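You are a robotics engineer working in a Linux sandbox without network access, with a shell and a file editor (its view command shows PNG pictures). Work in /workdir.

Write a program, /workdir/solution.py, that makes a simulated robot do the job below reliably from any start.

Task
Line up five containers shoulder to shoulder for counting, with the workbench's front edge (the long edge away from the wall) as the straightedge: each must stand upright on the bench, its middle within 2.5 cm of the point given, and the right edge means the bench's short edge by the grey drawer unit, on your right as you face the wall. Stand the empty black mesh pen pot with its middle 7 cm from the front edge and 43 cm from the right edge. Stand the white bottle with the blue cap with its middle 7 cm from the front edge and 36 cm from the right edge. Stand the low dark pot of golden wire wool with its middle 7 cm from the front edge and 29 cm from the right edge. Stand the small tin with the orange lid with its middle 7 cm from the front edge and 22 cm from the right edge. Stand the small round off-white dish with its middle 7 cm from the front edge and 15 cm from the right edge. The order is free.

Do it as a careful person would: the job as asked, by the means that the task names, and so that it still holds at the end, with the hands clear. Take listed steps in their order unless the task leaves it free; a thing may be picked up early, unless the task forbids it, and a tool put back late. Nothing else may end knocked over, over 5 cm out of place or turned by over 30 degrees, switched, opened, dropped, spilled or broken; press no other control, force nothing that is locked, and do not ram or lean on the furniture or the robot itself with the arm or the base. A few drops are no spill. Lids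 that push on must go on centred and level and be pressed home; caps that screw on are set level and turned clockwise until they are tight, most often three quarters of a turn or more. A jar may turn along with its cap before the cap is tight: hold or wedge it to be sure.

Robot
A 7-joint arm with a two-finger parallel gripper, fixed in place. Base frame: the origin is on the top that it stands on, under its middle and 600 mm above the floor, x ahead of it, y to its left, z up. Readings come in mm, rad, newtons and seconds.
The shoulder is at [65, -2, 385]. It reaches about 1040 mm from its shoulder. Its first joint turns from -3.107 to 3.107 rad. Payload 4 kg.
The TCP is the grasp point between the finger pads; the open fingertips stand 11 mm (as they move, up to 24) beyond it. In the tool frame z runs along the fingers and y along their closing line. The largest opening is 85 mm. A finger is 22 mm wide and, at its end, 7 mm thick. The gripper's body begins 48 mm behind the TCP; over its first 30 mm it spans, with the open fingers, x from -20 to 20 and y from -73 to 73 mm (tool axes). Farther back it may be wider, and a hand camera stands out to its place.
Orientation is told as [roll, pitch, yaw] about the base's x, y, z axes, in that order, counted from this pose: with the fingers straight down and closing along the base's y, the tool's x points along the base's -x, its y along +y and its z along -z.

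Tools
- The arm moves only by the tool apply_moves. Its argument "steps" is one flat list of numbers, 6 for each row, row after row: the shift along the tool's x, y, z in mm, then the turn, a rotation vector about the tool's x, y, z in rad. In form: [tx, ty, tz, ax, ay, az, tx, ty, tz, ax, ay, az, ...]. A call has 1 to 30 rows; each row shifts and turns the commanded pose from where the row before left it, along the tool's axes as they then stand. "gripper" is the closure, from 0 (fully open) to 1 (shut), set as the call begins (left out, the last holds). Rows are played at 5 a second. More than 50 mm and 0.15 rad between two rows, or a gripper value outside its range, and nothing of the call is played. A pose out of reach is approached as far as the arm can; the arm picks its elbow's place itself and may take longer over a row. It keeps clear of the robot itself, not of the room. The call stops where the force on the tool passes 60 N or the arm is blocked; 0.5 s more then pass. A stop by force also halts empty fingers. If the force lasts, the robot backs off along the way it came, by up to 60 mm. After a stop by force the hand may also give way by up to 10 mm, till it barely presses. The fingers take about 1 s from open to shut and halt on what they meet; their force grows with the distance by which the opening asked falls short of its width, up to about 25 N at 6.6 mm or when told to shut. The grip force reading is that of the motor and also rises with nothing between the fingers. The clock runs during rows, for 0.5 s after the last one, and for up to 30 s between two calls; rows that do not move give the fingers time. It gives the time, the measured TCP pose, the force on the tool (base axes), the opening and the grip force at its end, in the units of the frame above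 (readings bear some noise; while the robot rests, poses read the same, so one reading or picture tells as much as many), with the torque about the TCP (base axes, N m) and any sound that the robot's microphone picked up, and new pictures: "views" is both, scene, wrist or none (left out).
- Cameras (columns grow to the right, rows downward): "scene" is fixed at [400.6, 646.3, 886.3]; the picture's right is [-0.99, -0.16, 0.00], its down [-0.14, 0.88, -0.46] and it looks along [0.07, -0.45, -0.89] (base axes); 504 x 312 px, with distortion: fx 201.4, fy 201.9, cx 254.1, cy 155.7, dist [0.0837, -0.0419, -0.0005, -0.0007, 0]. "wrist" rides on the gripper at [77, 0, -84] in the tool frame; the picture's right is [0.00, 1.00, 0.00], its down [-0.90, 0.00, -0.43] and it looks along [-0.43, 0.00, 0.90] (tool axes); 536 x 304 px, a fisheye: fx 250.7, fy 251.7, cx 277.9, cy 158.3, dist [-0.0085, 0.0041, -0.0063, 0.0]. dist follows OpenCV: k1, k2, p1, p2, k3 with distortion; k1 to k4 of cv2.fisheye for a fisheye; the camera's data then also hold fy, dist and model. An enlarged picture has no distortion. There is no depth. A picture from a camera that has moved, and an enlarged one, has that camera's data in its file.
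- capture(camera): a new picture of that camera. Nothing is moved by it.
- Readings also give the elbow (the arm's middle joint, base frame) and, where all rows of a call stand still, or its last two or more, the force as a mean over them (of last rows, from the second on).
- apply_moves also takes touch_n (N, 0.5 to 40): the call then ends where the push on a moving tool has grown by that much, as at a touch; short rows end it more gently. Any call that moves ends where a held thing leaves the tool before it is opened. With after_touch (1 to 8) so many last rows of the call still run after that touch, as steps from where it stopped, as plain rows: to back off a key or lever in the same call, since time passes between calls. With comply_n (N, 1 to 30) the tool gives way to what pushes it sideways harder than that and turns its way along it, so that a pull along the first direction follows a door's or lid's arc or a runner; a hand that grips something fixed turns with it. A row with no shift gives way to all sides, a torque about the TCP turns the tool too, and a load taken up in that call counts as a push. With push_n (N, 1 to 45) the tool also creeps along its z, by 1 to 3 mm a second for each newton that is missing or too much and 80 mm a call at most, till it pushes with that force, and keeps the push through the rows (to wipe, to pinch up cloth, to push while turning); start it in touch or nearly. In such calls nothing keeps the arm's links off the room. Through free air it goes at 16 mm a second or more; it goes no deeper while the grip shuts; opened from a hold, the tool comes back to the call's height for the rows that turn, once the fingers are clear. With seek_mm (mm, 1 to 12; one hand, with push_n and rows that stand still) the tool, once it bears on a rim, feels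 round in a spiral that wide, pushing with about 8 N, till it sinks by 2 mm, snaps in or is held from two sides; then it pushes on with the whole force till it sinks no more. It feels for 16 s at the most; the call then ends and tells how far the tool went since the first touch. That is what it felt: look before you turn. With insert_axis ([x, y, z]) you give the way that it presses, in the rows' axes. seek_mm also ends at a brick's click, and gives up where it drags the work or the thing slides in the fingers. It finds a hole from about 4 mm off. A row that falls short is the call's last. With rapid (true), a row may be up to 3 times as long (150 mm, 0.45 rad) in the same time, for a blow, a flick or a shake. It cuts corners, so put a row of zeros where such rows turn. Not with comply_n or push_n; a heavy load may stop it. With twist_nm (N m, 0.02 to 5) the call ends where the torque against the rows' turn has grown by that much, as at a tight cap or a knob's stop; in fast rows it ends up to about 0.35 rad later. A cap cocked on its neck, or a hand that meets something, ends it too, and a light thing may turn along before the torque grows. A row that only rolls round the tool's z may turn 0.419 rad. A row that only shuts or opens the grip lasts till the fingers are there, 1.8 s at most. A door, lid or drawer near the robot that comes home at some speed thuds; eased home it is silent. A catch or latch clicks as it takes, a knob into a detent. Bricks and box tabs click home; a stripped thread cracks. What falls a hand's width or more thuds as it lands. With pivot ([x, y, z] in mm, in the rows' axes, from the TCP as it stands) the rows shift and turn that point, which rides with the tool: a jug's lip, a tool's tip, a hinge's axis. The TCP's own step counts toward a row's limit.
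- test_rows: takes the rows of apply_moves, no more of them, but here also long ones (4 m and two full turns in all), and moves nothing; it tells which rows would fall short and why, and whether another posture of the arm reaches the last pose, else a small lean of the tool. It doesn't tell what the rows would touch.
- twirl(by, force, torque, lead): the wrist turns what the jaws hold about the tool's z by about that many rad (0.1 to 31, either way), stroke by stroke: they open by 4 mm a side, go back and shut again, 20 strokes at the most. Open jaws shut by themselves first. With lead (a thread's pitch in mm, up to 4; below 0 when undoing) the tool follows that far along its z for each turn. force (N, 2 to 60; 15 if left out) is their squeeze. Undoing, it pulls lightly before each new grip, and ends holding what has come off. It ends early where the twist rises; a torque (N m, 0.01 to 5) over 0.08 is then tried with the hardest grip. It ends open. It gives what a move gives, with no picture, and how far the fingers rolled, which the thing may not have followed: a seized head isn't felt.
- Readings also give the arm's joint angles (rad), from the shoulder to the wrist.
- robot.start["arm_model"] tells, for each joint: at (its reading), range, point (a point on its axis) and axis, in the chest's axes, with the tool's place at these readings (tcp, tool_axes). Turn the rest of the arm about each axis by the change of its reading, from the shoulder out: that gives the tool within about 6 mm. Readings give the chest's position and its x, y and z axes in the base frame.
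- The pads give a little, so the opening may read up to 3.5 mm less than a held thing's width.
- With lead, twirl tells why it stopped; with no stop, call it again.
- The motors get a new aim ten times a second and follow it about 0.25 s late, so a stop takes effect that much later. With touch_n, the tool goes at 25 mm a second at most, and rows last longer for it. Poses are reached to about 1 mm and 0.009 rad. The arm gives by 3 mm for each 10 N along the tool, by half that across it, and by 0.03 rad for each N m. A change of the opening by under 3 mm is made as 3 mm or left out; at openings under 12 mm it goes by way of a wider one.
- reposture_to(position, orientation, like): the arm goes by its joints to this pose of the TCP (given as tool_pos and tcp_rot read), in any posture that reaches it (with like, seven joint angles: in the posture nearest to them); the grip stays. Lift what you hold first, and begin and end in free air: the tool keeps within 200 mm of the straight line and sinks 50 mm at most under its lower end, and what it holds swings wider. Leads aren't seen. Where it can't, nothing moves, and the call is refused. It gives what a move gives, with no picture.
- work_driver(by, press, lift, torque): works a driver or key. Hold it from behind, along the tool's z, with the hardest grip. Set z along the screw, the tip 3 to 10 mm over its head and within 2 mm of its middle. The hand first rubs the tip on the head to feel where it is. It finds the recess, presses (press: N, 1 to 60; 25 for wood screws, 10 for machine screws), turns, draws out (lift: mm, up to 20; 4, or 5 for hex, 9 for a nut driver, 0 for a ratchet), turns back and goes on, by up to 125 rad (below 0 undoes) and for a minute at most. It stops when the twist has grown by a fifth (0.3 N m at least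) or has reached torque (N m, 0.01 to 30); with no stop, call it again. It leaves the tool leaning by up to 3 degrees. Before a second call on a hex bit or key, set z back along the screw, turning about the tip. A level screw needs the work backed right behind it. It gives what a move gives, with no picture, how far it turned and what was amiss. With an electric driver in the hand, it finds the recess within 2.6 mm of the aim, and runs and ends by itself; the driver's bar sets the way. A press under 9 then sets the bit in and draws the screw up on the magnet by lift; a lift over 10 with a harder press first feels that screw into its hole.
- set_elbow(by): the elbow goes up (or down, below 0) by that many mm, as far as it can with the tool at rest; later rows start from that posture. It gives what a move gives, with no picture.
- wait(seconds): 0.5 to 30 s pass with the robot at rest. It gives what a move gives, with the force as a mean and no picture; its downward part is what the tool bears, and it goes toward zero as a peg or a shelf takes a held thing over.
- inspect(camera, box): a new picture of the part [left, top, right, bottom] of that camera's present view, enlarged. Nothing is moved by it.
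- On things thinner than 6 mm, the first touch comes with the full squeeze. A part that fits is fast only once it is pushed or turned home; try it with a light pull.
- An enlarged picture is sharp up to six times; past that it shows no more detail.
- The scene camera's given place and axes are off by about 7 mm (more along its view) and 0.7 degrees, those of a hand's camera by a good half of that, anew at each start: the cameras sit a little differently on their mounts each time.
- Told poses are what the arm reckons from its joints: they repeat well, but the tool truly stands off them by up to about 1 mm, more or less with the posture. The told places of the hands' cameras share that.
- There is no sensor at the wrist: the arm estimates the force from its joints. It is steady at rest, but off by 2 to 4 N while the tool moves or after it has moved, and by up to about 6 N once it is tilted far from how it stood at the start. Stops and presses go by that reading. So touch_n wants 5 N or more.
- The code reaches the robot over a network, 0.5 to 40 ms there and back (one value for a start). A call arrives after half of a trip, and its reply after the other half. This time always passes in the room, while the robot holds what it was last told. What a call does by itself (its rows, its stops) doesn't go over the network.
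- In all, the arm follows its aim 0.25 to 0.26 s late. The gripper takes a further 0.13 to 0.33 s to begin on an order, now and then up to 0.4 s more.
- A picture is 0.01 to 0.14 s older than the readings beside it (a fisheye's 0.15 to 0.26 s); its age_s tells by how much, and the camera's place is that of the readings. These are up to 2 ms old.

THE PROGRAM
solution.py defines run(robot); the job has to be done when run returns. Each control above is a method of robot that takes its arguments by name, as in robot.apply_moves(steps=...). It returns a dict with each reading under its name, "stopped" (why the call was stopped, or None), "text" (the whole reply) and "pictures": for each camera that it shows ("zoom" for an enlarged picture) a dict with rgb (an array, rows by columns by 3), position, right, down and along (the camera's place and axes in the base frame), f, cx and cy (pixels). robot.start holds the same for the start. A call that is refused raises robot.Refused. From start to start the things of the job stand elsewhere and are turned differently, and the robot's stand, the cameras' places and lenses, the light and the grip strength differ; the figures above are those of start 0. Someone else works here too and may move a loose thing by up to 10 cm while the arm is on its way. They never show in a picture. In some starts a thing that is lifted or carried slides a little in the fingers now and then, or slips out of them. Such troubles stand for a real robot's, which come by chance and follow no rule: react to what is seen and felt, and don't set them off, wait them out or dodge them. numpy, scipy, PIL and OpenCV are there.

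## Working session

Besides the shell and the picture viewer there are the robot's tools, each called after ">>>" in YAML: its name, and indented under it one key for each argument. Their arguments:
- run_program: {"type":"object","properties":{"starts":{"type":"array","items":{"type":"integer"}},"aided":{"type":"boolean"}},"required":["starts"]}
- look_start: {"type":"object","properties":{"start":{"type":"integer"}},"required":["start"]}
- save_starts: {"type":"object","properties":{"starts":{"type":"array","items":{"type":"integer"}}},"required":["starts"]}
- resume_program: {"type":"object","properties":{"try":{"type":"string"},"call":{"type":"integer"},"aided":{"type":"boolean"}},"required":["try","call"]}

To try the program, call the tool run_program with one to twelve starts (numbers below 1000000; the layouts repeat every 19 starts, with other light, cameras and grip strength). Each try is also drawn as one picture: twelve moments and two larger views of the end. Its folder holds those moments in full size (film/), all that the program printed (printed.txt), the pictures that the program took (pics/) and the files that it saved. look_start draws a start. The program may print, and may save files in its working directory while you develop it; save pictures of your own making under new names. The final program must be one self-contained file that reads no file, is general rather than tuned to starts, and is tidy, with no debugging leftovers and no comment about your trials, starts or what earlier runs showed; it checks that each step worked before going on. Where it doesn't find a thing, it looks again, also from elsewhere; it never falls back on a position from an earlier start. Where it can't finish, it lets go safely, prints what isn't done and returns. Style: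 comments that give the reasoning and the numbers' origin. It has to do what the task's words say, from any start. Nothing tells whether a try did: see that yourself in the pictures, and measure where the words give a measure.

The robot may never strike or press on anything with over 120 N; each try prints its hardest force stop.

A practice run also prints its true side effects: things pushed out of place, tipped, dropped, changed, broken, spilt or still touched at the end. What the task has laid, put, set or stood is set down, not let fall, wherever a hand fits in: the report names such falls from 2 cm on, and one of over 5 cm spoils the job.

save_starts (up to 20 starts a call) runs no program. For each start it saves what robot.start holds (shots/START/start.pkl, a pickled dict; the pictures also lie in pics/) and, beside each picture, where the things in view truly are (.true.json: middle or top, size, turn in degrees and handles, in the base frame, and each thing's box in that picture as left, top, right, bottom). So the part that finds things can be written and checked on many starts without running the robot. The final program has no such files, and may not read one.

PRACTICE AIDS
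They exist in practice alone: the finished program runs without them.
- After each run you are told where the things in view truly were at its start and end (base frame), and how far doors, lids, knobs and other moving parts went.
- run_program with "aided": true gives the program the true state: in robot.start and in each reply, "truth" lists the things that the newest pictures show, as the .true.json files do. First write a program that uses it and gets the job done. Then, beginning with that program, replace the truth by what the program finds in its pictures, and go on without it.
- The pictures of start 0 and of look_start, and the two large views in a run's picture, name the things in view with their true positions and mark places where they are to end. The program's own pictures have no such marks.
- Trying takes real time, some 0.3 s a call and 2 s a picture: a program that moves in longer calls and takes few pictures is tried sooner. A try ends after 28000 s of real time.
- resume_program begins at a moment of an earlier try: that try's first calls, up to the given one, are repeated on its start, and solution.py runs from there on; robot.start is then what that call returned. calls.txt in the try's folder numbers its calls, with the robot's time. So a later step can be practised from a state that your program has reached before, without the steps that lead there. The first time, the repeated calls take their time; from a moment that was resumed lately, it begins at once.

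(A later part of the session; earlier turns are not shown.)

```bash
cd /workdir; cat runs/008_start0/dbg.txt | cut -c1-220
```

```text
   TRUTH MOVED quartz crystal [632.0, 91.0, 166.0] [649.0, 91.0, 166.0] 0 tcp [380.2  54.7 390.5]
   TRUTH MOVED quartz crystal [649.0, 91.0, 166.0] [632.0, 109.0, 166.0] 0 tcp [380.2  54.7 390.5]
   TRUTH MOVED usb-c socket [670.0, 50.0, 166.0] [670.0, 68.0, 166.0] 0 tcp [380.2  54.7 390.5]
   TRUTH MOVED quartz crystal [632.0, 109.0, 166.0] [649.0, 109.0, 166.0] 0 tcp [380.2  54.7 390.5]
   TRUTH MOVED usb-a socket [708.0, 51.0, 167.0] [707.0, 69.0, 167.0] 0 tcp [566.2  17.6 389.8]
   TRUTH MOVED usb-a socket [707.0, 69.0, 167.0] [707.0, 92.0, 167.0] 0 tcp [566.2  17.6 389.8]
   TRUTH MOVED usb-a socket [707.0, 92.0, 167.0] [725.0, 69.0, 167.0] 0 tcp [566.2  17.6 389.8]
   TRUTH MOVED usb-a socket [725.0, 69.0, 167.0] [708.0, 110.0, 167.0] 0 tcp [566.2  17.6 389.8]
   TRUTH MOVED usb-a socket [708.0, 110.0, 167.0] [725.0, 69.0, 167.0] 0 tcp [566.2  17.6 389.8]
   TRUTH MOVED usb-a socket [725.0, 69.0, 167.0] [707.0, 69.0, 167.0] 0 tcp [566.2  17.6 389.8]
   TRUTH MOVED usb-a socket [707.0, 69.0, 167.0] [708.0, 51.0, 167.0] 0 tcp [566.2  17.6 389.8]
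   TRUTH MOVED usb-a socket [708.0, 51.0, 167.0] [725.0, 110.0, 167.0] 0 tcp [566.2  17.6 389.8]
   TRUTH MOVED usb-a socket [725.0, 110.0, 167.0] [707.0, 92.0, 167.0] 0 tcp [566.2  17.6 389.8]
   TRUTH MOVED usb-a socket [707.0, 92.0, 167.0] [708.0, 110.0, 167.0] 0 tcp [566.2  17.6 389.8]
   TRUTH MOVED usb-a socket [708.0, 110.0, 167.0] [725.0, 69.0, 167.0] 0 tcp [769.6  65.1 390.1]
   TRUTH MOVED usb-a socket [725.0, 69.0, 167.0] [707.0, 69.0, 167.0] 0 tcp [769.6  65.1 390.1]
   TRUTH MOVED usb-a socket [707.0, 69.0, 167.0] [708.0, 51.0, 167.0] 0 tcp [769.6  65.1 390.1]
   TRUTH MOVED usb-a socket [708.0, 51.0, 167.0] [725.0, 110.0, 167.0] 0 tcp [769.6  65.1 390.1]
   TRUTH MOVED usb-a socket [725.0, 110.0, 167.0] [707.0, 92.0, 167.0] 0 tcp [769.6  65.1 390.1]
   TRUTH MOVED usb-a socket [707.0, 92.0, 167.0] [708.0, 110.0, 167.0] 0 tcp [769.6  65.1 390.1]
   TRUTH MOVED usb-c socket [670.0, 68.0, 166.0] [687.0, 68.0, 166.0] 0 tcp [769.6  65.1 390.1]
   TRUTH MOVED usb-c socket [687.0, 68.0, 166.0] [670.0, 68.0, 166.0] 0 tcp [769.6  65.1 390.1]
   TRUTH MOVED usb-c socket [670.0, 68.0, 166.0] [670.0, 50.0, 166.0] 0 tcp [769.6  65.1 390.1]
   TRUTH MOVED magnetic post [620.0, 217.0, 173.0] [632.0, 270.0, 173.0] 0 tcp [769.6  65.1 390.1]
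   TRUTH MOVED usb-a socket [708.0, 110.0, 167.0] [725.0, 110.0, 167.0] 0 tcp [769.6  65.1 390.1]
   TRUTH MOVED usb-a socket [725.0, 110.0, 167.0] [708.0, 110.0, 167.0] 0 tcp [769.6  65.1 390.1]
   TRUTH MOVED usb-a socket [708.0, 110.0, 167.0] [707.0, 92.0, 167.0] 0 tcp [769.6  65.1 390.1]
   TRUTH MOVED usb-a socket [707.0, 92.0, 167.0] [725.0, 69.0, 167.0] 0 tcp [769.6  65.1 390.1]
   TRUTH MOVED usb-a socket [725.0, 69.0, 167.0] [707.0, 69.0, 167.0] 0 tcp [769.6  65.1 390.1]
   TRUTH MOVED usb-c socket [670.0, 50.0, 166.0] [687.0, 68.0, 166.0] 0 tcp [769.6  65.1 390.1]
   TRUTH MOVED magnetic post [632.0, 270.0, 173.0] [680.0, 262.0, 173.0] 0 tcp [780.8 298.7 389.4]
   TRUTH MOVED usb-a socket [707.0, 69.0, 167.0] [708.0, 51.0, 167.0] 0 tcp [780.8 298.7 389.4]
   TRUTH MOVED circuit board [845.0, -70.0, 161.0] [1099.0, 240.0, 167.0] 180 tcp [780.8 298.7 389.4]
   TRUTH MOVED usb-a socket [708.0, 51.0, 167.0] [725.0, 110.0, 167.0] 0 tcp [617.2 439.4 389.7]
   TRUTH MOVED magnetic post [680.0, 262.0, 173.0] [632.0, 270.0, 173.0] 0 tcp [393.2 420.6 391.1]
   TRUTH MOVED magnetic post [632.0, 270.0, 173.0] [620.0, 217.0, 173.0] 0 tcp [393.2 420.6 391.1]
survey [ 2.3 -2.7  0.2] [251.4 622. ] 0.1 {'pen pot': array([0.5, 0.9]), 'bottle': array([-0.4,  1.8]), 'wool pot': array([-0.5,  2.3]), 'tin': array([0. , 1.1]), 'dish': array([1.5, 0.8])}
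PLAN #17 t=24 pen pot lean 36 h 88 | sw 0 back 29/40 op 85 m 17.9 | sw 0 back 29/40 op 85 m 17.9 | lift 18 [[496, 233], [525, 205], [430, 70]]
   TRUTH MOVED magnetic post [620.0, 217.0, 173.0] [632.0, 270.0, 173.0] 0 tcp [393.2 420.6 391.1]
   TRUTH MOVED magnetic post [632.0, 270.0, 173.0] [620.0, 217.0, 173.0] 0 tcp [393.2 420.6 391.1]
   TRUTH MOVED magnetic post [620.0, 217.0, 173.0] [680.0, 262.0, 173.0] 0 tcp [392.9 420.5 419.3]
   TRUTH MOVED magnetic post [680.0, 262.0, 173.0] [632.0, 270.0, 173.0] 0 tcp [392.9 420.5 419.3]
   TRUTH MOVED magnetic post [632.0, 270.0, 173.0] [668.0, 210.0, 173.0] 0 tcp [392.9 420.5 419.3]
   TRUTH MOVED magnetic post [668.0, 210.0, 173.0] [620.0, 217.0, 173.0] 0 tcp [392.9 420.5 419.3]
   TRUTH MOVED magnetic post [620.0, 217.0, 173.0] [680.0, 262.0, 173.0] 0 tcp [722.6 375.3 419.1]
   TRUTH MOVED magnetic post [680.0, 262.0, 173.0] [632.0, 270.0, 173.0] 0 tcp [722.6 375.3 419.1]
   TRUTH MOVED magnetic post [632.0, 270.0, 173.0] [668.0, 210.0, 173.0] 0 tcp [722.6 375.3 419.1]
   TRUTH MOVED magnetic post [668.0, 210.0, 173.0] [620.0, 217.0, 173.0] 0 tcp [722.6 375.3 419.1]
   TRUTH MOVED magnetic post [620.0, 217.0, 173.0] [680.0, 262.0, 173.0] 0 tcp [721.9 375.8 420.7]
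   TRUTH MOVED magnetic post [680.0, 262.0, 173.0] [632.0, 270.0, 173.0] 0 tcp [721.9 375.8 420.7]
   TRUTH MOVED magnetic post [632.0, 270.0, 173.0] [668.0, 210.0, 173.0] 0 tcp [721.9 375.8 420.7]
   TRUTH MOVED magnetic post [668.0, 210.0, 173.0] [620.0, 217.0, 173.0] 0 tcp [721.9 375.8 420.7]
   TRUTH MOVED magnetic post [620.0, 217.0, 173.0] [680.0, 262.0, 173.0] 0 tcp [722.1 376.1 310.5]
   TRUTH MOVED magnetic post [680.0, 262.0, 173.0] [668.0, 210.0, 173.0] 0 tcp [722.1 376.1 310.5]
   TRUTH MOVED hub chip [670.0, 91.0, 165.0] [670.0, 109.0, 165.0] 0 tcp [722.1 376.1 310.5]
   TRUTH MOVED quartz crystal [649.0, 109.0, 166.0] [632.0, 109.0, 166.0] 0 tcp [722.1 376.1 310.5]
   TRUTH MOVED quartz crystal [632.0, 109.0, 166.0] [649.0, 91.0, 166.0] 0 tcp [722.1 376.1 310.5]
   TRUTH MOVED quartz crystal [649.0, 91.0, 166.0] [632.0, 91.0, 166.0] 0 tcp [722.1 376.1 310.5]
   TRUTH MOVED magnetic post [668.0, 210.0, 173.0] [680.0, 262.0, 173.0] 0 tcp [722.1 376.1 310.5]
   TRUTH MOVED magnetic post [680.0, 262.0, 173.0] [668.0, 210.0, 173.0] 0 tcp [722.1 376.1 310.5]
   TRUTH MOVED quartz crystal [632.0, 91.0, 166.0] [649.0, 109.0, 166.0] 0 tcp [722.1 376.1 310.5]
   TRUTH MOVED quartz crystal [649.0, 109.0, 166.0] [632.0, 109.0, 166.0] 0 tcp [722.1 376.1 310.5]
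   TRUTH MOVED quartz crystal [632.0, 109.0, 166.0] [649.0, 91.0, 166.0] 0 tcp [722.1 376.1 310.5]
   TRUTH MOVED quartz crystal [649.0, 91.0, 166.0] [632.0, 91.0, 166.0] 0 tcp [722.1 376.1 310.5]
   TRUTH MOVED magnetic post [668.0, 210.0, 173.0] [680.0, 262.0, 173.0] 0 tcp [722.3 375.1 288.1]
   TRUTH MOVED quartz crystal [632.0, 91.0, 166.0] [649.0, 109.0, 166.0] 0 tcp [722.3 375.1 288.1]
   TRUTH MOVED quartz crystal [649.0, 109.0, 166.0] [632.0, 109.0, 166.0] 0 tcp [722.3 375.1 288.1]
   TRUTH MOVED quartz crystal [632.0, 109.0, 166.0] [649.0, 91.0, 166.0] 0 tcp [722.3 375.1 288.1]
   TRUTH MOVED quartz crystal [649.0, 91.0, 166.0] [632.0, 91.0, 166.0] 0 tcp [722.3 375.1 288.1]
   close [0.  0.6] rel [24.7 14.5] 0.80 1.00
   TRUTH MOVED quartz crystal [632.0, 91.0, 166.0] [649.0, 109.0, 166.0] 0 tcp [722.3 375.1 288.1]
   TRUTH MOVED quartz crystal [649.0, 109.0, 166.0] [632.0, 109.0, 166.0] 0 tcp [722.3 375.1 288.1]
   TRUTH MOVED quartz crystal [632.0, 109.0, 166.0] [649.0, 91.0, 166.0] 0 tcp [722.3 375.1 288.1]
   TRUTH MOVED quartz crystal [649.0, 91.0, 166.0] [632.0, 91.0, 166.0] 0 tcp [722.3 375.1 288.1]
   TRUTH MOVED quartz crystal [632.0, 91.0, 166.0] [649.0, 109.0, 166.0] 0 tcp [728.5 379.5 275.8]
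   TRUTH MOVED quartz crystal [649.0, 109.0, 166.0] [632.0, 109.0, 166.0] 0 tcp [728.5 379.5 275.8]
   TRUTH MOVED quartz crystal [632.0, 109.0, 166.0] [649.0, 91.0, 166.0] 0 tcp [728.5 379.5 275.8]
   TRUTH MOVED quartz crystal [649.0, 91.0, 166.0] [632.0, 91.0, 166.0] 0 tcp [728.5 379.5 275.8]
   close [-0.2  0.4] rel [18.3  9.9] 0.70 1.00
   TRUTH MOVED quartz crystal [632.0, 91.0, 166.0] [649.0, 109.0, 166.0] 0 tcp [728.5 379.5 275.8]
   TRUTH MOVED quartz crystal [649.0, 109.0, 166.0] [632.0, 109.0, 166.0] 0 tcp [728.5 379.5 275.8]
   TRUTH MOVED quartz crystal [632.0, 109.0, 166.0] [649.0, 91.0, 166.0] 0 tcp [728.5 379.5 275.8]
   TRUTH MOVED quartz crystal [649.0, 91.0, 166.0] [632.0, 91.0, 166.0] 0 tcp [728.5 379.5 275.8]
   TRUTH MOVED quartz crystal [632.0, 91.0, 166.0] [649.0, 109.0, 166.0] 0 tcp [738.7 383.7 261.9]
   close [0.4 0.5] rel [8.7 5.8] 0.62 0.94
   close [0.5 0.7] rel [0.4 0.1] 0.69 0.77
  take True 78.8 24.6
   held [  0.3   0.  -86.5] true [ -0.4   0.1 -89. ] tip 0.4/1 0.64 0.68 w 78.8 [ 0.5  0.9 -0.   1.1  0.   0.5 -0. ]
   TRUTH MOVED circuit board [1100.0, 241.0, 161.0] [1099.0, 240.0, 167.0] 180 tcp [776.5 417.6 264.8]
   held [  0.7  -0.7 -86.8] true [ -0.7   0.3 -88.8] tip 0.7/0 0.68 0.68 w 78.8 [ 0.5  1.  -0.   0.9  0.   0.6 -0. ]
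   TRUTH MOVED magnetic post [680.0, 262.0, 173.0] [668.0, 210.0, 173.0] 0 tcp [729.  485.2 264.6]
   held [  0.8  -0.4 -86.8] true [ -0.1   0.2 -88.6] tip 0.8/0 0.70 0.69 w 78.8 [ 0.6  1.  -0.   0.9  0.   0.6 -0. ]
   TRUTH MOVED magnetic post [668.0, 210.0, 173.0] [680.0, 262.0, 173.0] 0 tcp [729.  485.2 264.6]
   TRUTH MOVED magnetic post [680.0, 262.0, 173.0] [668.0, 210.0, 173.0] 0 tcp [729.  485.2 264.6]
   held [  0.4  -0.5 -86.5] true [  0.2   0.4 -89. ] tip 0.5/0 0.73 0.68 w 78.8 [ 0.7  1.  -0.1  0.9  0.1  0.6 -0. ]
   held [  0.5  -0.7 -86.2] true [ -0.2   0.6 -88.5] tip 0.6/0 0.72 0.68 w 78.8 [ 0.7  1.  -0.1  0.9  0.1  0.6 -0. ]
   stop# 42 58.1 stopped in row 10: the force on the tool changed by as much as was asked; the commanded pose now lies on the r [-0.7, -1.6, 3.4] z 88.4 w 78.8
   TRUTH MOVED magnetic post [668.0, 210.0, 173.0] [632.0, 270.0, 173.0] 0 tcp [659.1 533.1 310.1]
   TRUTH MOVED magnetic post [632.0, 270.0, 173.0] [620.0, 217.0, 173.0] 0 tcp [659.1 533.1 310.1]
  put depth 86.2 miss 1.2 [-0.6  1.2]
PLAN #46 t=63 bottle lean 48 h 60 | sw 0 back 53/48 op 85 m 17.3 | sw -36 back 53/48 op 85 m 16.0 | lift 18 [[134, 102], [359, 70]]
   TRUTH MOVED magnetic post [620.0, 217.0, 173.0] [632.0, 270.0, 173.0] 0 tcp [659.1 533.1 310.1]
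   TRUTH MOVED magnetic post [632.0, 270.0, 173.0] [620.0, 217.0, 173.0] 0 tcp [659.1 533.1 310.1]
   TRUTH MOVED magnetic post [620.0, 217.0, 173.0] [632.0, 270.0, 173.0] 0 tcp [658.8 532.8 420.1]
   TRUTH MOVED magnetic post [632.0, 270.0, 173.0] [620.0, 217.0, 173.0] 0 tcp [658.8 532.8 420.1]
   TRUTH MOVED magnetic post [620.0, 217.0, 173.0] [632.0, 270.0, 173.0] 0 tcp [357.2 474.3 419.7]
   TRUTH MOVED magnetic post [632.0, 270.0, 173.0] [620.0, 217.0, 173.0] 0 tcp [357.2 474.3 419.7]
   TRUTH MOVED magnetic post [620.0, 217.0, 173.0] [632.0, 270.0, 173.0] 0 tcp [357.6 475.6 420. ]
   TRUTH MOVED magnetic post [632.0, 270.0, 173.0] [620.0, 217.0, 173.0] 0 tcp [357.6 475.6 420. ]
   TRUTH MOVED magnetic post [620.0, 217.0, 173.0] [632.0, 270.0, 173.0] 0 tcp [357.7 474.4 310.5]
   TRUTH MOVED magnetic post [632.0, 270.0, 173.0] [620.0, 217.0, 173.0] 0 tcp [357.7 474.4 310.5]
   TRUTH MOVED magnetic post [620.0, 217.0, 173.0] [680.0, 262.0, 173.0] 0 tcp [357.7 474.4 310.5]
   TRUTH MOVED magnetic post [680.0, 262.0, 173.0] [632.0, 270.0, 173.0] 0 tcp [357.7 474.4 310.5]
   TRUTH MOVED magnetic post [632.0, 270.0, 173.0] [620.0, 217.0, 173.0] 0 tcp [357.7 474.4 310.5]
   TRUTH MOVED magnetic post [620.0, 217.0, 173.0] [680.0, 262.0, 173.0] 0 tcp [357.7 474.4 310.5]
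   TRUTH MOVED magnetic post [680.0, 262.0, 173.0] [632.0, 270.0, 173.0] 0 tcp [357.8 474.7 267.9]
   TRUTH MOVED magnetic post [632.0, 270.0, 173.0] [620.0, 217.0, 173.0] 0 tcp [357.8 474.7 267.9]
   close [-0.4  0.9] rel [27.8 44.2] 1.00 1.00
   TRUTH MOVED magnetic post [620.0, 217.0, 173.0] [632.0, 270.0, 173.0] 0 tcp [357.8 474.7 267.9]
   TRUTH MOVED magnetic post [632.0, 270.0, 173.0] [620.0, 217.0, 173.0] 0 tcp [357.8 474.7 267.9]
   TRUTH MOVED magnetic post [620.0, 217.0, 173.0] [632.0, 270.0, 173.0] 0 tcp [365.5 487.  253.1]
   close [-0.5  0.6] rel [20.  31.6] 0.92 1.00
   close [-0.2  0.8] rel [10.1 15.1] 0.75 1.00
   close [-0.5  0.1] rel [-0.2 -1. ] 1.00 1.00
  take True 45.2 25.1
   held [ -1.1  -0.2 -59. ] true [ -1.7   0.  -60.7] tip -0.0/1 1.00 1.00 w 45.2 [ 1.   0.6  0.   2.1  0.  -0.4 -0. ]
   TRUTH MOVED magnetic post [632.0, 270.0, 173.0] [680.0, 262.0, 173.0] 0 tcp [499.1 537.8 237. ]
   held [ -3.    0.6 -59.1] true [ -2.7   0.3 -61. ] tip -0.0/1 1.00 1.00 w 44.9 [ 1.3  0.8  0.5  1.7 -0.4 -0.1 -0.1]
   TRUTH MOVED magnetic post [680.0, 262.0, 173.0] [632.0, 270.0, 173.0] 0 tcp [499.1 537.8 237. ]
   TRUTH MOVED magnetic post [632.0, 270.0, 173.0] [680.0, 262.0, 173.0] 0 tcp [499.1 537.8 237. ]
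   TRUTH MOVED magnetic post [680.0, 262.0, 173.0] [632.0, 270.0, 173.0] 0 tcp [613.5 553.7 237.3]
   TRUTH MOVED magnetic post [632.0, 270.0, 173.0] [680.0, 262.0, 173.0] 0 tcp [613.5 553.7 237.3]
   TRUTH MOVED magnetic post [680.0, 262.0, 173.0] [620.0, 217.0, 173.0] 0 tcp [613.5 553.7 237.3]
   TRUTH MOVED magnetic post [620.0, 217.0, 173.0] [668.0, 210.0, 173.0] 0 tcp [613.5 553.7 237.3]
   held [ -2.6   0.9 -58.8] true [ -1.6   0.5 -60.3] tip 0.0/0 1.00 1.00 w 44.9 [ 1.5  1.2  1.1  1.2 -0.6  0.5 -0.5]
   TRUTH MOVED magnetic post [668.0, 210.0, 173.0] [632.0, 270.0, 173.0] 0 tcp [613.5 553.7 237.3]
   TRUTH MOVED magnetic post [632.0, 270.0, 173.0] [680.0, 262.0, 173.0] 0 tcp [613.5 553.7 237.3]
   TRUTH MOVED magnetic post [680.0, 262.0, 173.0] [620.0, 217.0, 173.0] 0 tcp [613.5 553.7 237.3]
   TRUTH MOVED magnetic post [620.0, 217.0, 173.0] [668.0, 210.0, 173.0] 0 tcp [613.5 553.7 237.3]
   TRUTH MOVED magnetic post [668.0, 210.0, 173.0] [632.0, 270.0, 173.0] 0 tcp [612.5 553.9 229.1]
   TRUTH MOVED magnetic post [632.0, 270.0, 173.0] [680.0, 262.0, 173.0] 0 tcp [612.5 553.9 229.1]
   TRUTH MOVED magnetic post [680.0, 262.0, 173.0] [620.0, 217.0, 173.0] 0 tcp [612.5 553.9 229.1]
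   TRUTH MOVED magnetic post [620.0, 217.0, 173.0] [668.0, 210.0, 173.0] 0 tcp [612.5 553.9 229.1]
   held [ -2.8   0.8 -58.7] true [ -1.6   0.6 -60.1] tip 0.0/0 1.00 1.00 w 44.9 [ 1.5  1.2  1.1  1.2 -0.6  0.5 -0.5]
   TRUTH MOVED magnetic post [668.0, 210.0, 173.0] [632.0, 270.0, 173.0] 0 tcp [612.5 553.9 229.1]
   TRUTH MOVED magnetic post [632.0, 270.0, 173.0] [680.0, 262.0, 173.0] 0 tcp [612.5 553.9 229.1]
   TRUTH MOVED magnetic post [680.0, 262.0, 173.0] [620.0, 217.0, 173.0] 0 tcp [612.5 553.9 229.1]
   TRUTH MOVED magnetic post [620.0, 217.0, 173.0] [668.0, 210.0, 173.0] 0 tcp [612.5 553.9 229.1]
   stop# 69 98.3 stopped in row 10: the force on the tool changed by as much as was asked; the commanded pose now lies on the r [2.3, -1.2, 2.7] z 60.19999999999999 w 44.9
   TRUTH MOVED magnetic post [668.0, 210.0, 173.0] [632.0, 270.0, 173.0] 0 tcp [613.  554.2 220.2]
   TRUTH MOVED magnetic post [632.0, 270.0, 173.0] [680.0, 262.0, 173.0] 0 tcp [613.  554.2 220.2]
   TRUTH MOVED magnetic post [680.0, 262.0, 173.0] [620.0, 217.0, 173.0] 0 tcp [613.  554.2 220.2]
   TRUTH MOVED magnetic post [620.0, 217.0, 173.0] [668.0, 210.0, 173.0] 0 tcp [613.  554.2 220.2]
   TRUTH MOVED magnetic post [668.0, 210.0, 173.0] [632.0, 270.0, 173.0] 0 tcp [612.9 554.2 220. ]
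< truncated lines 155-596 >
...4. ]
   TRUTH MOVED magnetic post [680.0, 262.0, 173.0] [632.0, 270.0, 173.0] 0 tcp [473.8 466.  183.9]
   TRUTH MOVED magnetic post [632.0, 270.0, 173.0] [620.0, 217.0, 173.0] 0 tcp [473.8 466.  183.9]
   TRUTH MOVED magnetic post [620.0, 217.0, 173.0] [680.0, 262.0, 173.0] 0 tcp [473.8 466.  183.9]
   TRUTH MOVED magnetic post [680.0, 262.0, 173.0] [632.0, 270.0, 173.0] 0 tcp [474.  466.1 310.4]
   TRUTH MOVED magnetic post [632.0, 270.0, 173.0] [620.0, 217.0, 173.0] 0 tcp [474.  466.1 310.4]
   TRUTH MOVED magnetic post [620.0, 217.0, 173.0] [680.0, 262.0, 173.0] 0 tcp [474.  466.1 310.4]
   TRUTH MOVED magnetic post [680.0, 262.0, 173.0] [632.0, 270.0, 173.0] 0 tcp [473.6 465.4 420.6]
   TRUTH MOVED magnetic post [632.0, 270.0, 173.0] [620.0, 217.0, 173.0] 0 tcp [473.6 465.4 420.6]
   TRUTH MOVED magnetic post [620.0, 217.0, 173.0] [680.0, 262.0, 173.0] 0 tcp [473.6 465.4 420.6]
   TRUTH MOVED magnetic post [680.0, 262.0, 173.0] [632.0, 270.0, 173.0] 0 tcp [473.5 465.4 420.5]
   TRUTH MOVED magnetic post [632.0, 270.0, 173.0] [620.0, 217.0, 173.0] 0 tcp [473.5 465.4 420.5]
   TRUTH MOVED magnetic post [620.0, 217.0, 173.0] [632.0, 270.0, 173.0] 0 tcp [407.8 390.9 420.2]
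   TRUTH MOVED magnetic post [632.0, 270.0, 173.0] [620.0, 217.0, 173.0] 0 tcp [407.8 390.9 420.2]
   TRUTH MOVED magnetic post [620.0, 217.0, 173.0] [632.0, 270.0, 173.0] 0 tcp [407.8 392.3 359.5]
   TRUTH MOVED magnetic post [632.0, 270.0, 173.0] [620.0, 217.0, 173.0] 0 tcp [407.8 392.3 359.5]
   TRUTH MOVED magnetic post [620.0, 217.0, 173.0] [632.0, 270.0, 173.0] 0 tcp [407.8 392.3 359.5]
   TRUTH MOVED magnetic post [632.0, 270.0, 173.0] [620.0, 217.0, 173.0] 0 tcp [407.8 392.3 359.5]
   TRUTH MOVED magnetic post [620.0, 217.0, 173.0] [632.0, 270.0, 173.0] 0 tcp [407.7 392.3 420.7]
   TRUTH MOVED magnetic post [632.0, 270.0, 173.0] [620.0, 217.0, 173.0] 0 tcp [407.7 392.3 420.7]
   TRUTH MOVED magnetic post [620.0, 217.0, 173.0] [632.0, 270.0, 173.0] 0 tcp [456.1 390.6 420.1]
   TRUTH MOVED magnetic post [632.0, 270.0, 173.0] [620.0, 217.0, 173.0] 0 tcp [456.1 390.6 420.1]
   TRUTH MOVED magnetic post [620.0, 217.0, 173.0] [632.0, 270.0, 173.0] 0 tcp [456.7 390.6 360. ]
   TRUTH MOVED magnetic post [632.0, 270.0, 173.0] [680.0, 262.0, 173.0] 0 tcp [456.7 390.6 360. ]
  find_again dish LOST
   TRUTH MOVED magnetic post [680.0, 262.0, 173.0] [632.0, 270.0, 173.0] 0 tcp [456.7 390.6 360. ]
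   TRUTH MOVED magnetic post [632.0, 270.0, 173.0] [680.0, 262.0, 173.0] 0 tcp [456.7 390.6 360. ]
   TRUTH MOVED quartz crystal [632.0, 91.0, 166.0] [632.0, 109.0, 166.0] 0 tcp [456.4 390.5 420.1]
   TRUTH MOVED quartz crystal [632.0, 109.0, 166.0] [632.0, 91.0, 166.0] 0 tcp [456.4 390.5 420.1]
   TRUTH MOVED quartz crystal [632.0, 91.0, 166.0] [632.0, 109.0, 166.0] 0 tcp [328.3 113.3 420.2]
   TRUTH MOVED quartz crystal [632.0, 109.0, 166.0] [632.0, 91.0, 166.0] 0 tcp [328.3 113.3 420.2]
   TRUTH MOVED quartz crystal [632.0, 91.0, 166.0] [632.0, 109.0, 166.0] 0 tcp [327.4 112.5 390.3]
   TRUTH MOVED quartz crystal [632.0, 109.0, 166.0] [632.0, 91.0, 166.0] 0 tcp [327.4 112.5 390.3]
   TRUTH MOVED quartz crystal [632.0, 91.0, 166.0] [649.0, 109.0, 166.0] 0 tcp [327.4 112.5 390.3]
   TRUTH MOVED quartz crystal [649.0, 109.0, 166.0] [649.0, 91.0, 166.0] 0 tcp [327.4 112.5 390.3]
   TRUTH MOVED magnetic post [680.0, 262.0, 173.0] [620.0, 217.0, 173.0] 0 tcp [327.4 112.5 390.3]
   TRUTH MOVED hub chip [670.0, 109.0, 165.0] [670.0, 91.0, 165.0] 0 tcp [327.4 112.5 390.3]
   TRUTH MOVED magnetic post [620.0, 217.0, 173.0] [668.0, 210.0, 173.0] 0 tcp [519.9 102.5 388.8]
   TRUTH MOVED usb-a socket [708.0, 110.0, 167.0] [707.0, 92.0, 167.0] 0 tcp [519.9 102.5 388.8]
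   TRUTH MOVED usb-a socket [707.0, 92.0, 167.0] [708.0, 110.0, 167.0] 0 tcp [519.9 102.5 388.8]
   TRUTH MOVED usb-a socket [708.0, 110.0, 167.0] [707.0, 69.0, 167.0] 0 tcp [519.9 102.5 388.8]
   TRUTH MOVED usb-a socket [707.0, 69.0, 167.0] [725.0, 110.0, 167.0] 0 tcp [519.9 102.5 388.8]
   TRUTH MOVED usb-a socket [725.0, 110.0, 167.0] [708.0, 110.0, 167.0] 0 tcp [519.9 102.5 388.8]
   TRUTH MOVED usb-a socket [708.0, 110.0, 167.0] [707.0, 92.0, 167.0] 0 tcp [519.9 102.5 388.8]
   TRUTH MOVED magnetic post [668.0, 210.0, 173.0] [680.0, 262.0, 173.0] 0 tcp [519.9 102.5 388.8]
   TRUTH MOVED usb-a socket [707.0, 92.0, 167.0] [725.0, 69.0, 167.0] 0 tcp [519.9 102.5 388.8]
   TRUTH MOVED usb-a socket [725.0, 69.0, 167.0] [707.0, 69.0, 167.0] 0 tcp [519.9 102.5 388.8]
   TRUTH MOVED magnetic post [680.0, 262.0, 173.0] [620.0, 217.0, 173.0] 0 tcp [519.9 102.5 388.8]
   TRUTH MOVED usb-a socket [707.0, 69.0, 167.0] [708.0, 51.0, 167.0] 0 tcp [519.9 102.5 388.8]
   TRUTH MOVED usb-a socket [708.0, 51.0, 167.0] [725.0, 110.0, 167.0] 0 tcp [723.  170.8 390.2]
   TRUTH MOVED usb-a socket [725.0, 110.0, 167.0] [708.0, 110.0, 167.0] 0 tcp [723.  170.8 390.2]
   TRUTH MOVED magnetic post [620.0, 217.0, 173.0] [668.0, 210.0, 173.0] 0 tcp [723.  170.8 390.2]
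   TRUTH MOVED usb-a socket [708.0, 110.0, 167.0] [707.0, 92.0, 167.0] 0 tcp [723.  170.8 390.2]
   TRUTH MOVED magnetic post [668.0, 210.0, 173.0] [680.0, 262.0, 173.0] 0 tcp [723.  170.8 390.2]
   TRUTH MOVED usb-a socket [707.0, 92.0, 167.0] [725.0, 69.0, 167.0] 0 tcp [723.  170.8 390.2]
   TRUTH MOVED usb-a socket [725.0, 69.0, 167.0] [707.0, 69.0, 167.0] 0 tcp [723.  170.8 390.2]
   TRUTH MOVED usb-c socket [687.0, 68.0, 166.0] [670.0, 68.0, 166.0] 0 tcp [723.  170.8 390.2]
   TRUTH MOVED magnetic post [680.0, 262.0, 173.0] [632.0, 270.0, 173.0] 0 tcp [723.  170.8 390.2]
   TRUTH MOVED magnetic post [632.0, 270.0, 173.0] [668.0, 210.0, 173.0] 0 tcp [723.  170.8 390.2]
   TRUTH MOVED usb-a socket [707.0, 69.0, 167.0] [725.0, 110.0, 167.0] 0 tcp [723.  170.8 390.2]
   TRUTH MOVED usb-a socket [725.0, 110.0, 167.0] [708.0, 110.0, 167.0] 0 tcp [723.  170.8 390.2]
   TRUTH MOVED usb-a socket [708.0, 110.0, 167.0] [707.0, 92.0, 167.0] 0 tcp [723.  170.8 390.2]
   TRUTH MOVED magnetic post [668.0, 210.0, 173.0] [680.0, 262.0, 173.0] 0 tcp [718.4 402.1 389.9]
   TRUTH MOVED magnetic post [680.0, 262.0, 173.0] [632.0, 270.0, 173.0] 0 tcp [718.4 402.1 389.9]
   TRUTH MOVED usb-a socket [707.0, 92.0, 167.0] [725.0, 110.0, 167.0] 0 tcp [718.4 402.1 389.9]
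   TRUTH MOVED usb-a socket [725.0, 110.0, 167.0] [708.0, 110.0, 167.0] 0 tcp [718.4 402.1 389.9]
   TRUTH MOVED usb-a socket [708.0, 110.0, 167.0] [707.0, 92.0, 167.0] 0 tcp [718.4 402.1 389.9]
   TRUTH MOVED usb-a socket [707.0, 92.0, 167.0] [725.0, 69.0, 167.0] 0 tcp [718.4 402.1 389.9]
   TRUTH MOVED magnetic post [632.0, 270.0, 173.0] [680.0, 262.0, 173.0] 0 tcp [718.4 402.1 389.9]
   TRUTH MOVED magnetic post [680.0, 262.0, 173.0] [632.0, 270.0, 173.0] 0 tcp [553.8 513.1 390.8]
   TRUTH MOVED magnetic post [632.0, 270.0, 173.0] [680.0, 262.0, 173.0] 0 tcp [553.8 513.1 390.8]
   TRUTH MOVED magnetic post [680.0, 262.0, 173.0] [620.0, 217.0, 173.0] 0 tcp [553.8 513.1 390.8]
   TRUTH MOVED magnetic post [620.0, 217.0, 173.0] [668.0, 210.0, 173.0] 0 tcp [553.8 513.1 390.8]
   TRUTH MOVED magnetic post [668.0, 210.0, 173.0] [632.0, 270.0, 173.0] 0 tcp [553.8 513.1 390.8]
   TRUTH MOVED magnetic post [632.0, 270.0, 173.0] [620.0, 217.0, 173.0] 0 tcp [553.8 513.1 390.8]
   TRUTH MOVED magnetic post [620.0, 217.0, 173.0] [632.0, 270.0, 173.0] 0 tcp [333.7 483.5 389.7]
   TRUTH MOVED magnetic post [632.0, 270.0, 173.0] [620.0, 217.0, 173.0] 0 tcp [333.7 483.5 389.7]
survey [ 2.3 -2.7  0.2] [251.4 622. ] 0.1 {'pen pot': array([1.2, 1.5]), 'bottle': array([0.3, 0.8]), 'wool pot': array([0.8, 1.8]), 'tin': array([0.4, 1.2]), 'dish': array([-0.3,  1.7])}
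PLAN #235 t=338 dish lean 36 h 24 | sw 0 back 23/31 op 85 m 17.9 | sw -24 back 23/31 op 85 m 17.1 | lift 18 [[222, 156], [125, 125], [150, 70]]
   TRUTH MOVED magnetic post [620.0, 217.0, 173.0] [632.0, 270.0, 173.0] 0 tcp [333.7 483.5 389.7]
   TRUTH MOVED magnetic post [632.0, 270.0, 173.0] [620.0, 217.0, 173.0] 0 tcp [333.7 483.6 420.3]
   TRUTH MOVED magnetic post [620.0, 217.0, 173.0] [680.0, 262.0, 173.0] 0 tcp [333.7 483.6 420.3]
   TRUTH MOVED magnetic post [680.0, 262.0, 173.0] [632.0, 270.0, 173.0] 0 tcp [459.4 449.4 420.1]
   TRUTH MOVED magnetic post [632.0, 270.0, 173.0] [620.0, 217.0, 173.0] 0 tcp [459.4 449.4 420.1]
   TRUTH MOVED magnetic post [620.0, 217.0, 173.0] [680.0, 262.0, 173.0] 0 tcp [459.4 449.4 420.1]
   TRUTH MOVED magnetic post [680.0, 262.0, 173.0] [632.0, 270.0, 173.0] 0 tcp [458.3 450.2 420.4]
   TRUTH MOVED magnetic post [632.0, 270.0, 173.0] [620.0, 217.0, 173.0] 0 tcp [458.3 450.2 420.4]
   TRUTH MOVED magnetic post [620.0, 217.0, 173.0] [680.0, 262.0, 173.0] 0 tcp [458.3 450.2 420.4]
   TRUTH MOVED magnetic post [680.0, 262.0, 173.0] [632.0, 270.0, 173.0] 0 tcp [458.1 450.1 309.5]
   TRUTH MOVED magnetic post [632.0, 270.0, 173.0] [620.0, 217.0, 173.0] 0 tcp [458.1 450.1 309.5]
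   TRUTH MOVED magnetic post [620.0, 217.0, 173.0] [680.0, 262.0, 173.0] 0 tcp [458.1 450.1 309.5]
   TRUTH MOVED magnetic post [680.0, 262.0, 173.0] [668.0, 210.0, 173.0] 0 tcp [458.1 450.1 309.5]
   TRUTH MOVED magnetic post [668.0, 210.0, 173.0] [632.0, 270.0, 173.0] 0 tcp [458.1 450.1 309.5]
   TRUTH MOVED magnetic post [632.0, 270.0, 173.0] [620.0, 217.0, 173.0] 0 tcp [458.1 450.1 309.5]
   TRUTH MOVED magnetic post [620.0, 217.0, 173.0] [680.0, 262.0, 173.0] 0 tcp [458.1 450.1 309.5]
   TRUTH MOVED magnetic post [680.0, 262.0, 173.0] [668.0, 210.0, 173.0] 0 tcp [458.1 450.1 309.5]
   TRUTH MOVED magnetic post [668.0, 210.0, 173.0] [632.0, 270.0, 173.0] 0 tcp [458.7 449.9 215.4]
   TRUTH MOVED magnetic post [632.0, 270.0, 173.0] [620.0, 217.0, 173.0] 0 tcp [458.7 449.9 215.4]
   TRUTH MOVED magnetic post [620.0, 217.0, 173.0] [680.0, 262.0, 173.0] 0 tcp [458.7 449.9 215.4]
   TRUTH MOVED magnetic post [680.0, 262.0, 173.0] [668.0, 210.0, 173.0] 0 tcp [458.7 449.9 215.4]
   close [-0.5  1.6] rel [14.8 16.7] 1.00 1.00
   TRUTH MOVED magnetic post [668.0, 210.0, 173.0] [632.0, 270.0, 173.0] 0 tcp [458.7 449.9 215.4]
   TRUTH MOVED magnetic post [632.0, 270.0, 173.0] [620.0, 217.0, 173.0] 0 tcp [458.7 449.9 215.4]
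   TRUTH MOVED magnetic post [620.0, 217.0, 173.0] [680.0, 262.0, 173.0] 0 tcp [458.7 449.9 215.4]
   TRUTH MOVED magnetic post [680.0, 262.0, 173.0] [668.0, 210.0, 173.0] 0 tcp [458.7 449.9 215.4]
   TRUTH MOVED magnetic post [668.0, 210.0, 173.0] [632.0, 270.0, 173.0] 0 tcp [463.8 454.6 205. ]
   TRUTH MOVED magnetic post [632.0, 270.0, 173.0] [620.0, 217.0, 173.0] 0 tcp [463.8 454.6 205. ]
   TRUTH MOVED magnetic post [620.0, 217.0, 173.0] [680.0, 262.0, 173.0] 0 tcp [463.8 454.6 205. ]
   close [-0.8  1.5] rel [ 9.4 11.9] 1.00 1.00
   TRUTH MOVED magnetic post [680.0, 262.0, 173.0] [632.0, 270.0, 173.0] 0 tcp [463.8 454.6 205. ]
   TRUTH MOVED magnetic post [632.0, 270.0, 173.0] [620.0, 217.0, 173.0] 0 tcp [463.8 454.6 205. ]
   TRUTH MOVED magnetic post [620.0, 217.0, 173.0] [680.0, 262.0, 173.0] 0 tcp [463.8 454.6 205. ]
   TRUTH MOVED magnetic post [680.0, 262.0, 173.0] [632.0, 270.0, 173.0] 0 tcp [467.7 460.6 194.5]
   TRUTH MOVED magnetic post [632.0, 270.0, 173.0] [680.0, 262.0, 173.0] 0 tcp [467.7 460.6 194.5]
   close [-0.6  1.2] rel [5.7 5.6] 1.00 1.00
   TRUTH MOVED magnetic post [680.0, 262.0, 173.0] [632.0, 270.0, 173.0] 0 tcp [467.7 460.6 194.5]
   TRUTH MOVED magnetic post [632.0, 270.0, 173.0] [680.0, 262.0, 173.0] 0 tcp [467.7 460.6 194.5]
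   TRUTH MOVED magnetic post [680.0, 262.0, 173.0] [632.0, 270.0, 173.0] 0 tcp [473.2 466.9 184.6]
   close [-0.3  1.3] rel [ 0.5 -0.6] 0.98 0.81
  take True 65.5 24.6
   TRUTH MOVED magnetic post [632.0, 270.0, 173.0] [620.0, 217.0, 173.0] 0 tcp [472.9 466.2 202.7]
   TRUTH MOVED magnetic post [620.0, 217.0, 173.0] [680.0, 262.0, 173.0] 0 tcp [472.9 466.2 202.7]
   held [  0.4  -0.7 -25. ] true [ -0.1   0.2 -24.7] tip 0.1/0 0.89 0.51 w 65.5 [ 0.8  0.7  0.   1.9  0.  -0.  -0. ]
   TRUTH MOVED magnetic post [680.0, 262.0, 173.0] [632.0, 270.0, 173.0] 0 tcp [472.9 466.2 202.7]
   TRUTH MOVED magnetic post [632.0, 270.0, 173.0] [620.0, 217.0, 173.0] 0 tcp [472.9 466.2 202.7]
   TRUTH MOVED magnetic post [620.0, 217.0, 173.0] [680.0, 262.0, 173.0] 0 tcp [472.9 466.2 202.7]
   held [  0.5  -0.8 -25.1] true [ -0.5   0.4 -25.3] tip 0.1/1 1.00 0.51 w 65.5 [ 1.4  0.7  0.4  2.  -0.2 -0.  -0.2]
   held [ -0.   -0.4 -25.1] true [ -0.4   0.4 -25.3] tip -0.0/1 0.97 0.50 w 65.5 [ 1.5  0.8  0.6  1.7 -0.3  0.2 -0.3]
   held [  0.3  -0.8 -25.2] true [ -0.3   0.4 -25.2] tip 0.0/0 0.97 0.51 w 65.5 [ 1.5  0.8  0.6  1.7 -0.3  0.2 -0.3]
   stop# 258 374.3 stopped in row 10: the force on the tool changed by as much as was asked; the commanded pose now lies on the r [1.0, -0.3, 3.0] z 25.19999999999999 w 65.5
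   TRUTH MOVED magnetic post [680.0, 262.0, 173.0] [632.0, 270.0, 173.0] 0 tcp [383.8 538.3 309.9]
   TRUTH MOVED magnetic post [632.0, 270.0, 173.0] [620.0, 217.0, 173.0] 0 tcp [383.8 538.3 309.9]
  put depth 25.2 miss 1.0 [0.1 1. ]
noplan []
   TRUTH MOVED magnetic post [620.0, 217.0, 173.0] [632.0, 270.0, 173.0] 0 tcp [383.8 538.3 309.9]
   TRUTH MOVED magnetic post [632.0, 270.0, 173.0] [680.0, 262.0, 173.0] 0 tcp [384.2 538.2 420.3]
   TRUTH MOVED magnetic post [680.0, 262.0, 173.0] [620.0, 217.0, 173.0] 0 tcp [384.2 538.2 420.3]
   TRUTH MOVED magnetic post [620.0, 217.0, 173.0] [632.0, 270.0, 173.0] 0 tcp [475.9 527.5 419.1]
   TRUTH MOVED magnetic post [632.0, 270.0, 173.0] [680.0, 262.0, 173.0] 0 tcp [475.9 527.5 419.1]
   TRUTH MOVED magnetic post [680.0, 262.0, 173.0] [620.0, 217.0, 173.0] 0 tcp [475.9 527.5 419.1]
   TRUTH MOVED magnetic post [620.0, 217.0, 173.0] [632.0, 270.0, 173.0] 0 tcp [474.9 528.8 390.8]
   TRUTH MOVED magnetic post [632.0, 270.0, 173.0] [680.0, 262.0, 173.0] 0 tcp [474.9 528.8 390.8]
   TRUTH MOVED magnetic post [680.0, 262.0, 173.0] [620.0, 217.0, 173.0] 0 tcp [474.9 528.8 390.8]
   TRUTH MOVED magnetic post [620.0, 217.0, 173.0] [632.0, 270.0, 173.0] 0 tcp [474.9 528.8 390.8]
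   TRUTH MOVED magnetic post [632.0, 270.0, 173.0] [680.0, 262.0, 173.0] 0 tcp [474.9 528.8 390.8]
   TRUTH MOVED magnetic post [680.0, 262.0, 173.0] [620.0, 217.0, 173.0] 0 tcp [474.9 528.8 390.8]
   TRUTH MOVED magnetic post [620.0, 217.0, 173.0] [632.0, 270.0, 173.0] 0 tcp [475.1 529.1 420. ]
   TRUTH MOVED magnetic post [632.0, 270.0, 173.0] [680.0, 262.0, 173.0] 0 tcp [475.1 529.1 420. ]
   TRUTH MOVED magnetic post [680.0, 262.0, 173.0] [620.0, 217.0, 173.0] 0 tcp [475.1 529.1 420. ]
   TRUTH MOVED magnetic post [620.0, 217.0, 173.0] [668.0, 210.0, 173.0] 0 tcp [475.1 529.1 420. ]
   TRUTH MOVED magnetic post [668.0, 210.0, 173.0] [632.0, 270.0, 173.0] 0 tcp [608.4 487.1 419.7]
   TRUTH MOVED magnetic post [632.0, 270.0, 173.0] [680.0, 262.0, 173.0] 0 tcp [608.4 487.1 419.7]
   TRUTH MOVED magnetic post [680.0, 262.0, 173.0] [620.0, 217.0, 173.0] 0 tcp [608.4 487.1 419.7]
   TRUTH MOVED magnetic post [620.0, 217.0, 173.0] [668.0, 210.0, 173.0] 0 tcp [608.4 487.1 419.7]
  find_again pen pot [0.  2.4]
check_row {'pen pot': 1.7, 'bottle': 2.2, 'wool pot': 3.1, 'tin': 1.8, 'dish': 1.0}
cpu 34.34523948
```

```bash
cd /workdir; cat dev/build.sh; cat dev/tail.py; wc -l dev/p*.py; ls runs
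```

```text
cd /workdir/dev
cat p[0-9]_*.py > final.py
if [ "$1" = dev ]; then cat final.py tail.py > ../solution.py; else cp final.py ../solution.py; fi
python -m py_compile ../solution.py; wc -l final.py


# ======== dev logging ========
import pickle as _pk, time as _tm, traceback as _tb
_f=open('dbg.txt','w');_log=[];_J=[None];_T={}
_N={'pen pot':'pen pot','bottle':'alcohol bottle','wool pot':'tip cleaner pot','tin':'sealed tin of flux','dish':'alcohol dish'}
np.set_printoptions(precision=1,suppress=True,linewidth=200)
def _d(*a): print(*a,file=_f,flush=True)
def _tr(name):
    t=_T.get(_N[name]);return None if t is None else np.array([*t['centre'][:2],t['foot_top_z'][0]],float)
def _tilt(name):
    t=_T.get(_N[name]);return None if t is None else t['tilt']
class _Proxy:
    def __init__(s,r): s._r=r;s.start=r.start;s.Refused=r.Refused;s.n=0
    def __getattr__(s,k):
        f=getattr(s._r,k)
        def g(**kw):
            r=f(**kw);s.n+=1
            for t in r.get('truth') or []:
                o=_T.get(t['name'])
                if o and np.linalg.norm(np.subtract(o['centre'],t['centre']))>4 and not (_J[0].holding and t['name'] in list(_N.values())+['lid','brass wool']): _d('   TRUTH MOVED',t['name'],o['centre'],t['centre'],t.get('tilt'),'tcp',_J[0].arm.pose[:3])
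                _T[t['name']]=t
            if k!='capture' and r.get('stopped'): _d('   stop#',s.n,r['time_s'],r['stopped'][:110],r['force'],'z',r['tool_pos'][2]-160,'w',r['gripper_width'])
            return r
        return g
def _wrap(cls,name,after):
    f=getattr(cls,name)
    def g(self,*a,**k):
        try: r=f(self,*a,**k)
        except Trouble as e: _d('  !',name,e);raise
        after(self,r,*a,**k);return r
    setattr(cls,name,g)
def _look(j,v):
    import sys
    _log.append(dict(tag=sys._getframe(2).f_code.co_name,name=None,pic=v.picture,truth=list(_T.values()),pose=(v.tcp,v.tool),width=v.opening,mount=j.mount,n=j.robot.n))
_wrap(Job,'look',_look)
def _er(j,t):
    x=_tr(t.name);return j.bench.uv(j.places[t]) if x is None else j.places[t]-x[:2]
_wrap(Job,'survey',lambda j,r:_d('survey',j.mount[:3],j.bench.corner,np.degrees(j.bench.heading).round(1),{t.name:_er(j,t) for t in j.places}))
def _plan(j,p,pend):
    if not p: return _d('noplan',[t.name for t in pend])
    f=lambda s:f'sw {np.degrees(s.grip[3]-bearing(s.grip[:2])):.0f} back {np.hypot(*s.back[:2]):.0f}/{s.back[2]:.0f} op {s.opening:.0f} m {s.merit:.1f}'
    _d(f'PLAN #{j.robot.n} t={j.arm.reading["time_s"]:.0f} {p.thing.name} lean {np.degrees(p.take.grip[4]):.0f} h {p.take.grip[2]-160:.0f} | {f(p.take)} | {f(p.put)} | lift {p.route[0,2]-p.take.grip[2]:.0f} {j.bench.uv(p.route[:,:2]).round().astype(int).tolist()}')
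_wrap(Job,'next_plan',_plan)
_fo=fit_outline;_last=[None]
def fit_outline(*a,**k):
    _last[0]=_fo(*a,**k);return _last[0]
_wrap(Job,'measure_close',lambda j,r,t:_d('   close',_er(j,t),'rel',j.places[t]-j.arm.pose[:2],f'{_last[0].support:.2f} {_last[0].visible:.2f}'))
def _held(j,r,t,h):
    f=_last[0];x=_tr(t.name);p,R=tool_of(j.arm.reading);H=tool_axes(j.arm.pose[3],0.)*[1,1,-1]
    _d('   held',(f.foot-p)@H,'true',None if x is None else (x-p)@H,f'tip {np.degrees(f.tip):.1f}/{_tilt(t.name)} {f.support:.2f} {f.visible:.2f} w',j.arm.reading['gripper_width'],np.array(j.arm.reading['joint angles']))
_wrap(Job,'measure_held',_held)
_wrap(Job,'take',lambda j,r,p:_d('  take',r,j.arm.reading['gripper_width'],j.arm.reading['gripper_force']))
_wrap(Job,'put',lambda j,r,p,d:_d('  put depth',round(d,1),'miss',round(j.miss(p.thing),1),_er(j,p.thing)))
_wrap(Job,'find_again',lambda j,r,t:_d('  find_again',t.name,_er(j,t) if t in j.places else 'LOST'))
_wrap(Job,'check_row',lambda j,r:_d('check_row',{t.name:round(float(j.miss(t)),1) for t in CONTAINERS}))
for _n in ('carry','travel'): _wrap(Job,_n,lambda *a,**k:None)
_wrap(Job,'__init__',lambda j,r,rb:_J.__setitem__(0,j))
_run=run
def run(robot):
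    try: _run(_Proxy(robot))
    except Exception: _d(_tb.format_exc());raise
    finally: _d('cpu',_tm.process_time());_pk.dump(_log,open('log.pkl','wb'))
  130 dev/p1_head.py
  266 dev/p2_see.py
   63 dev/p3_calib.py
   80 dev/p4_bench.py
   88 dev/p5_room.py
  113 dev/p6_arm.py
  173 dev/p7_plan.py
  329 dev/p8_job.py
   26 dev/padfit.py
   23 dev/prof.py
 1291 total
002_start7
003_start0
004_start0
005_start0
005_start4
006_start1
006_start10
006_start11
006_start13
006_start14
006_start15
006_start17
006_start18
006_start2
006_start3
006_start6
006_start7
007_start12
007_start16
007_start5
007_start7
007_start8
007_start9
008_start0
```

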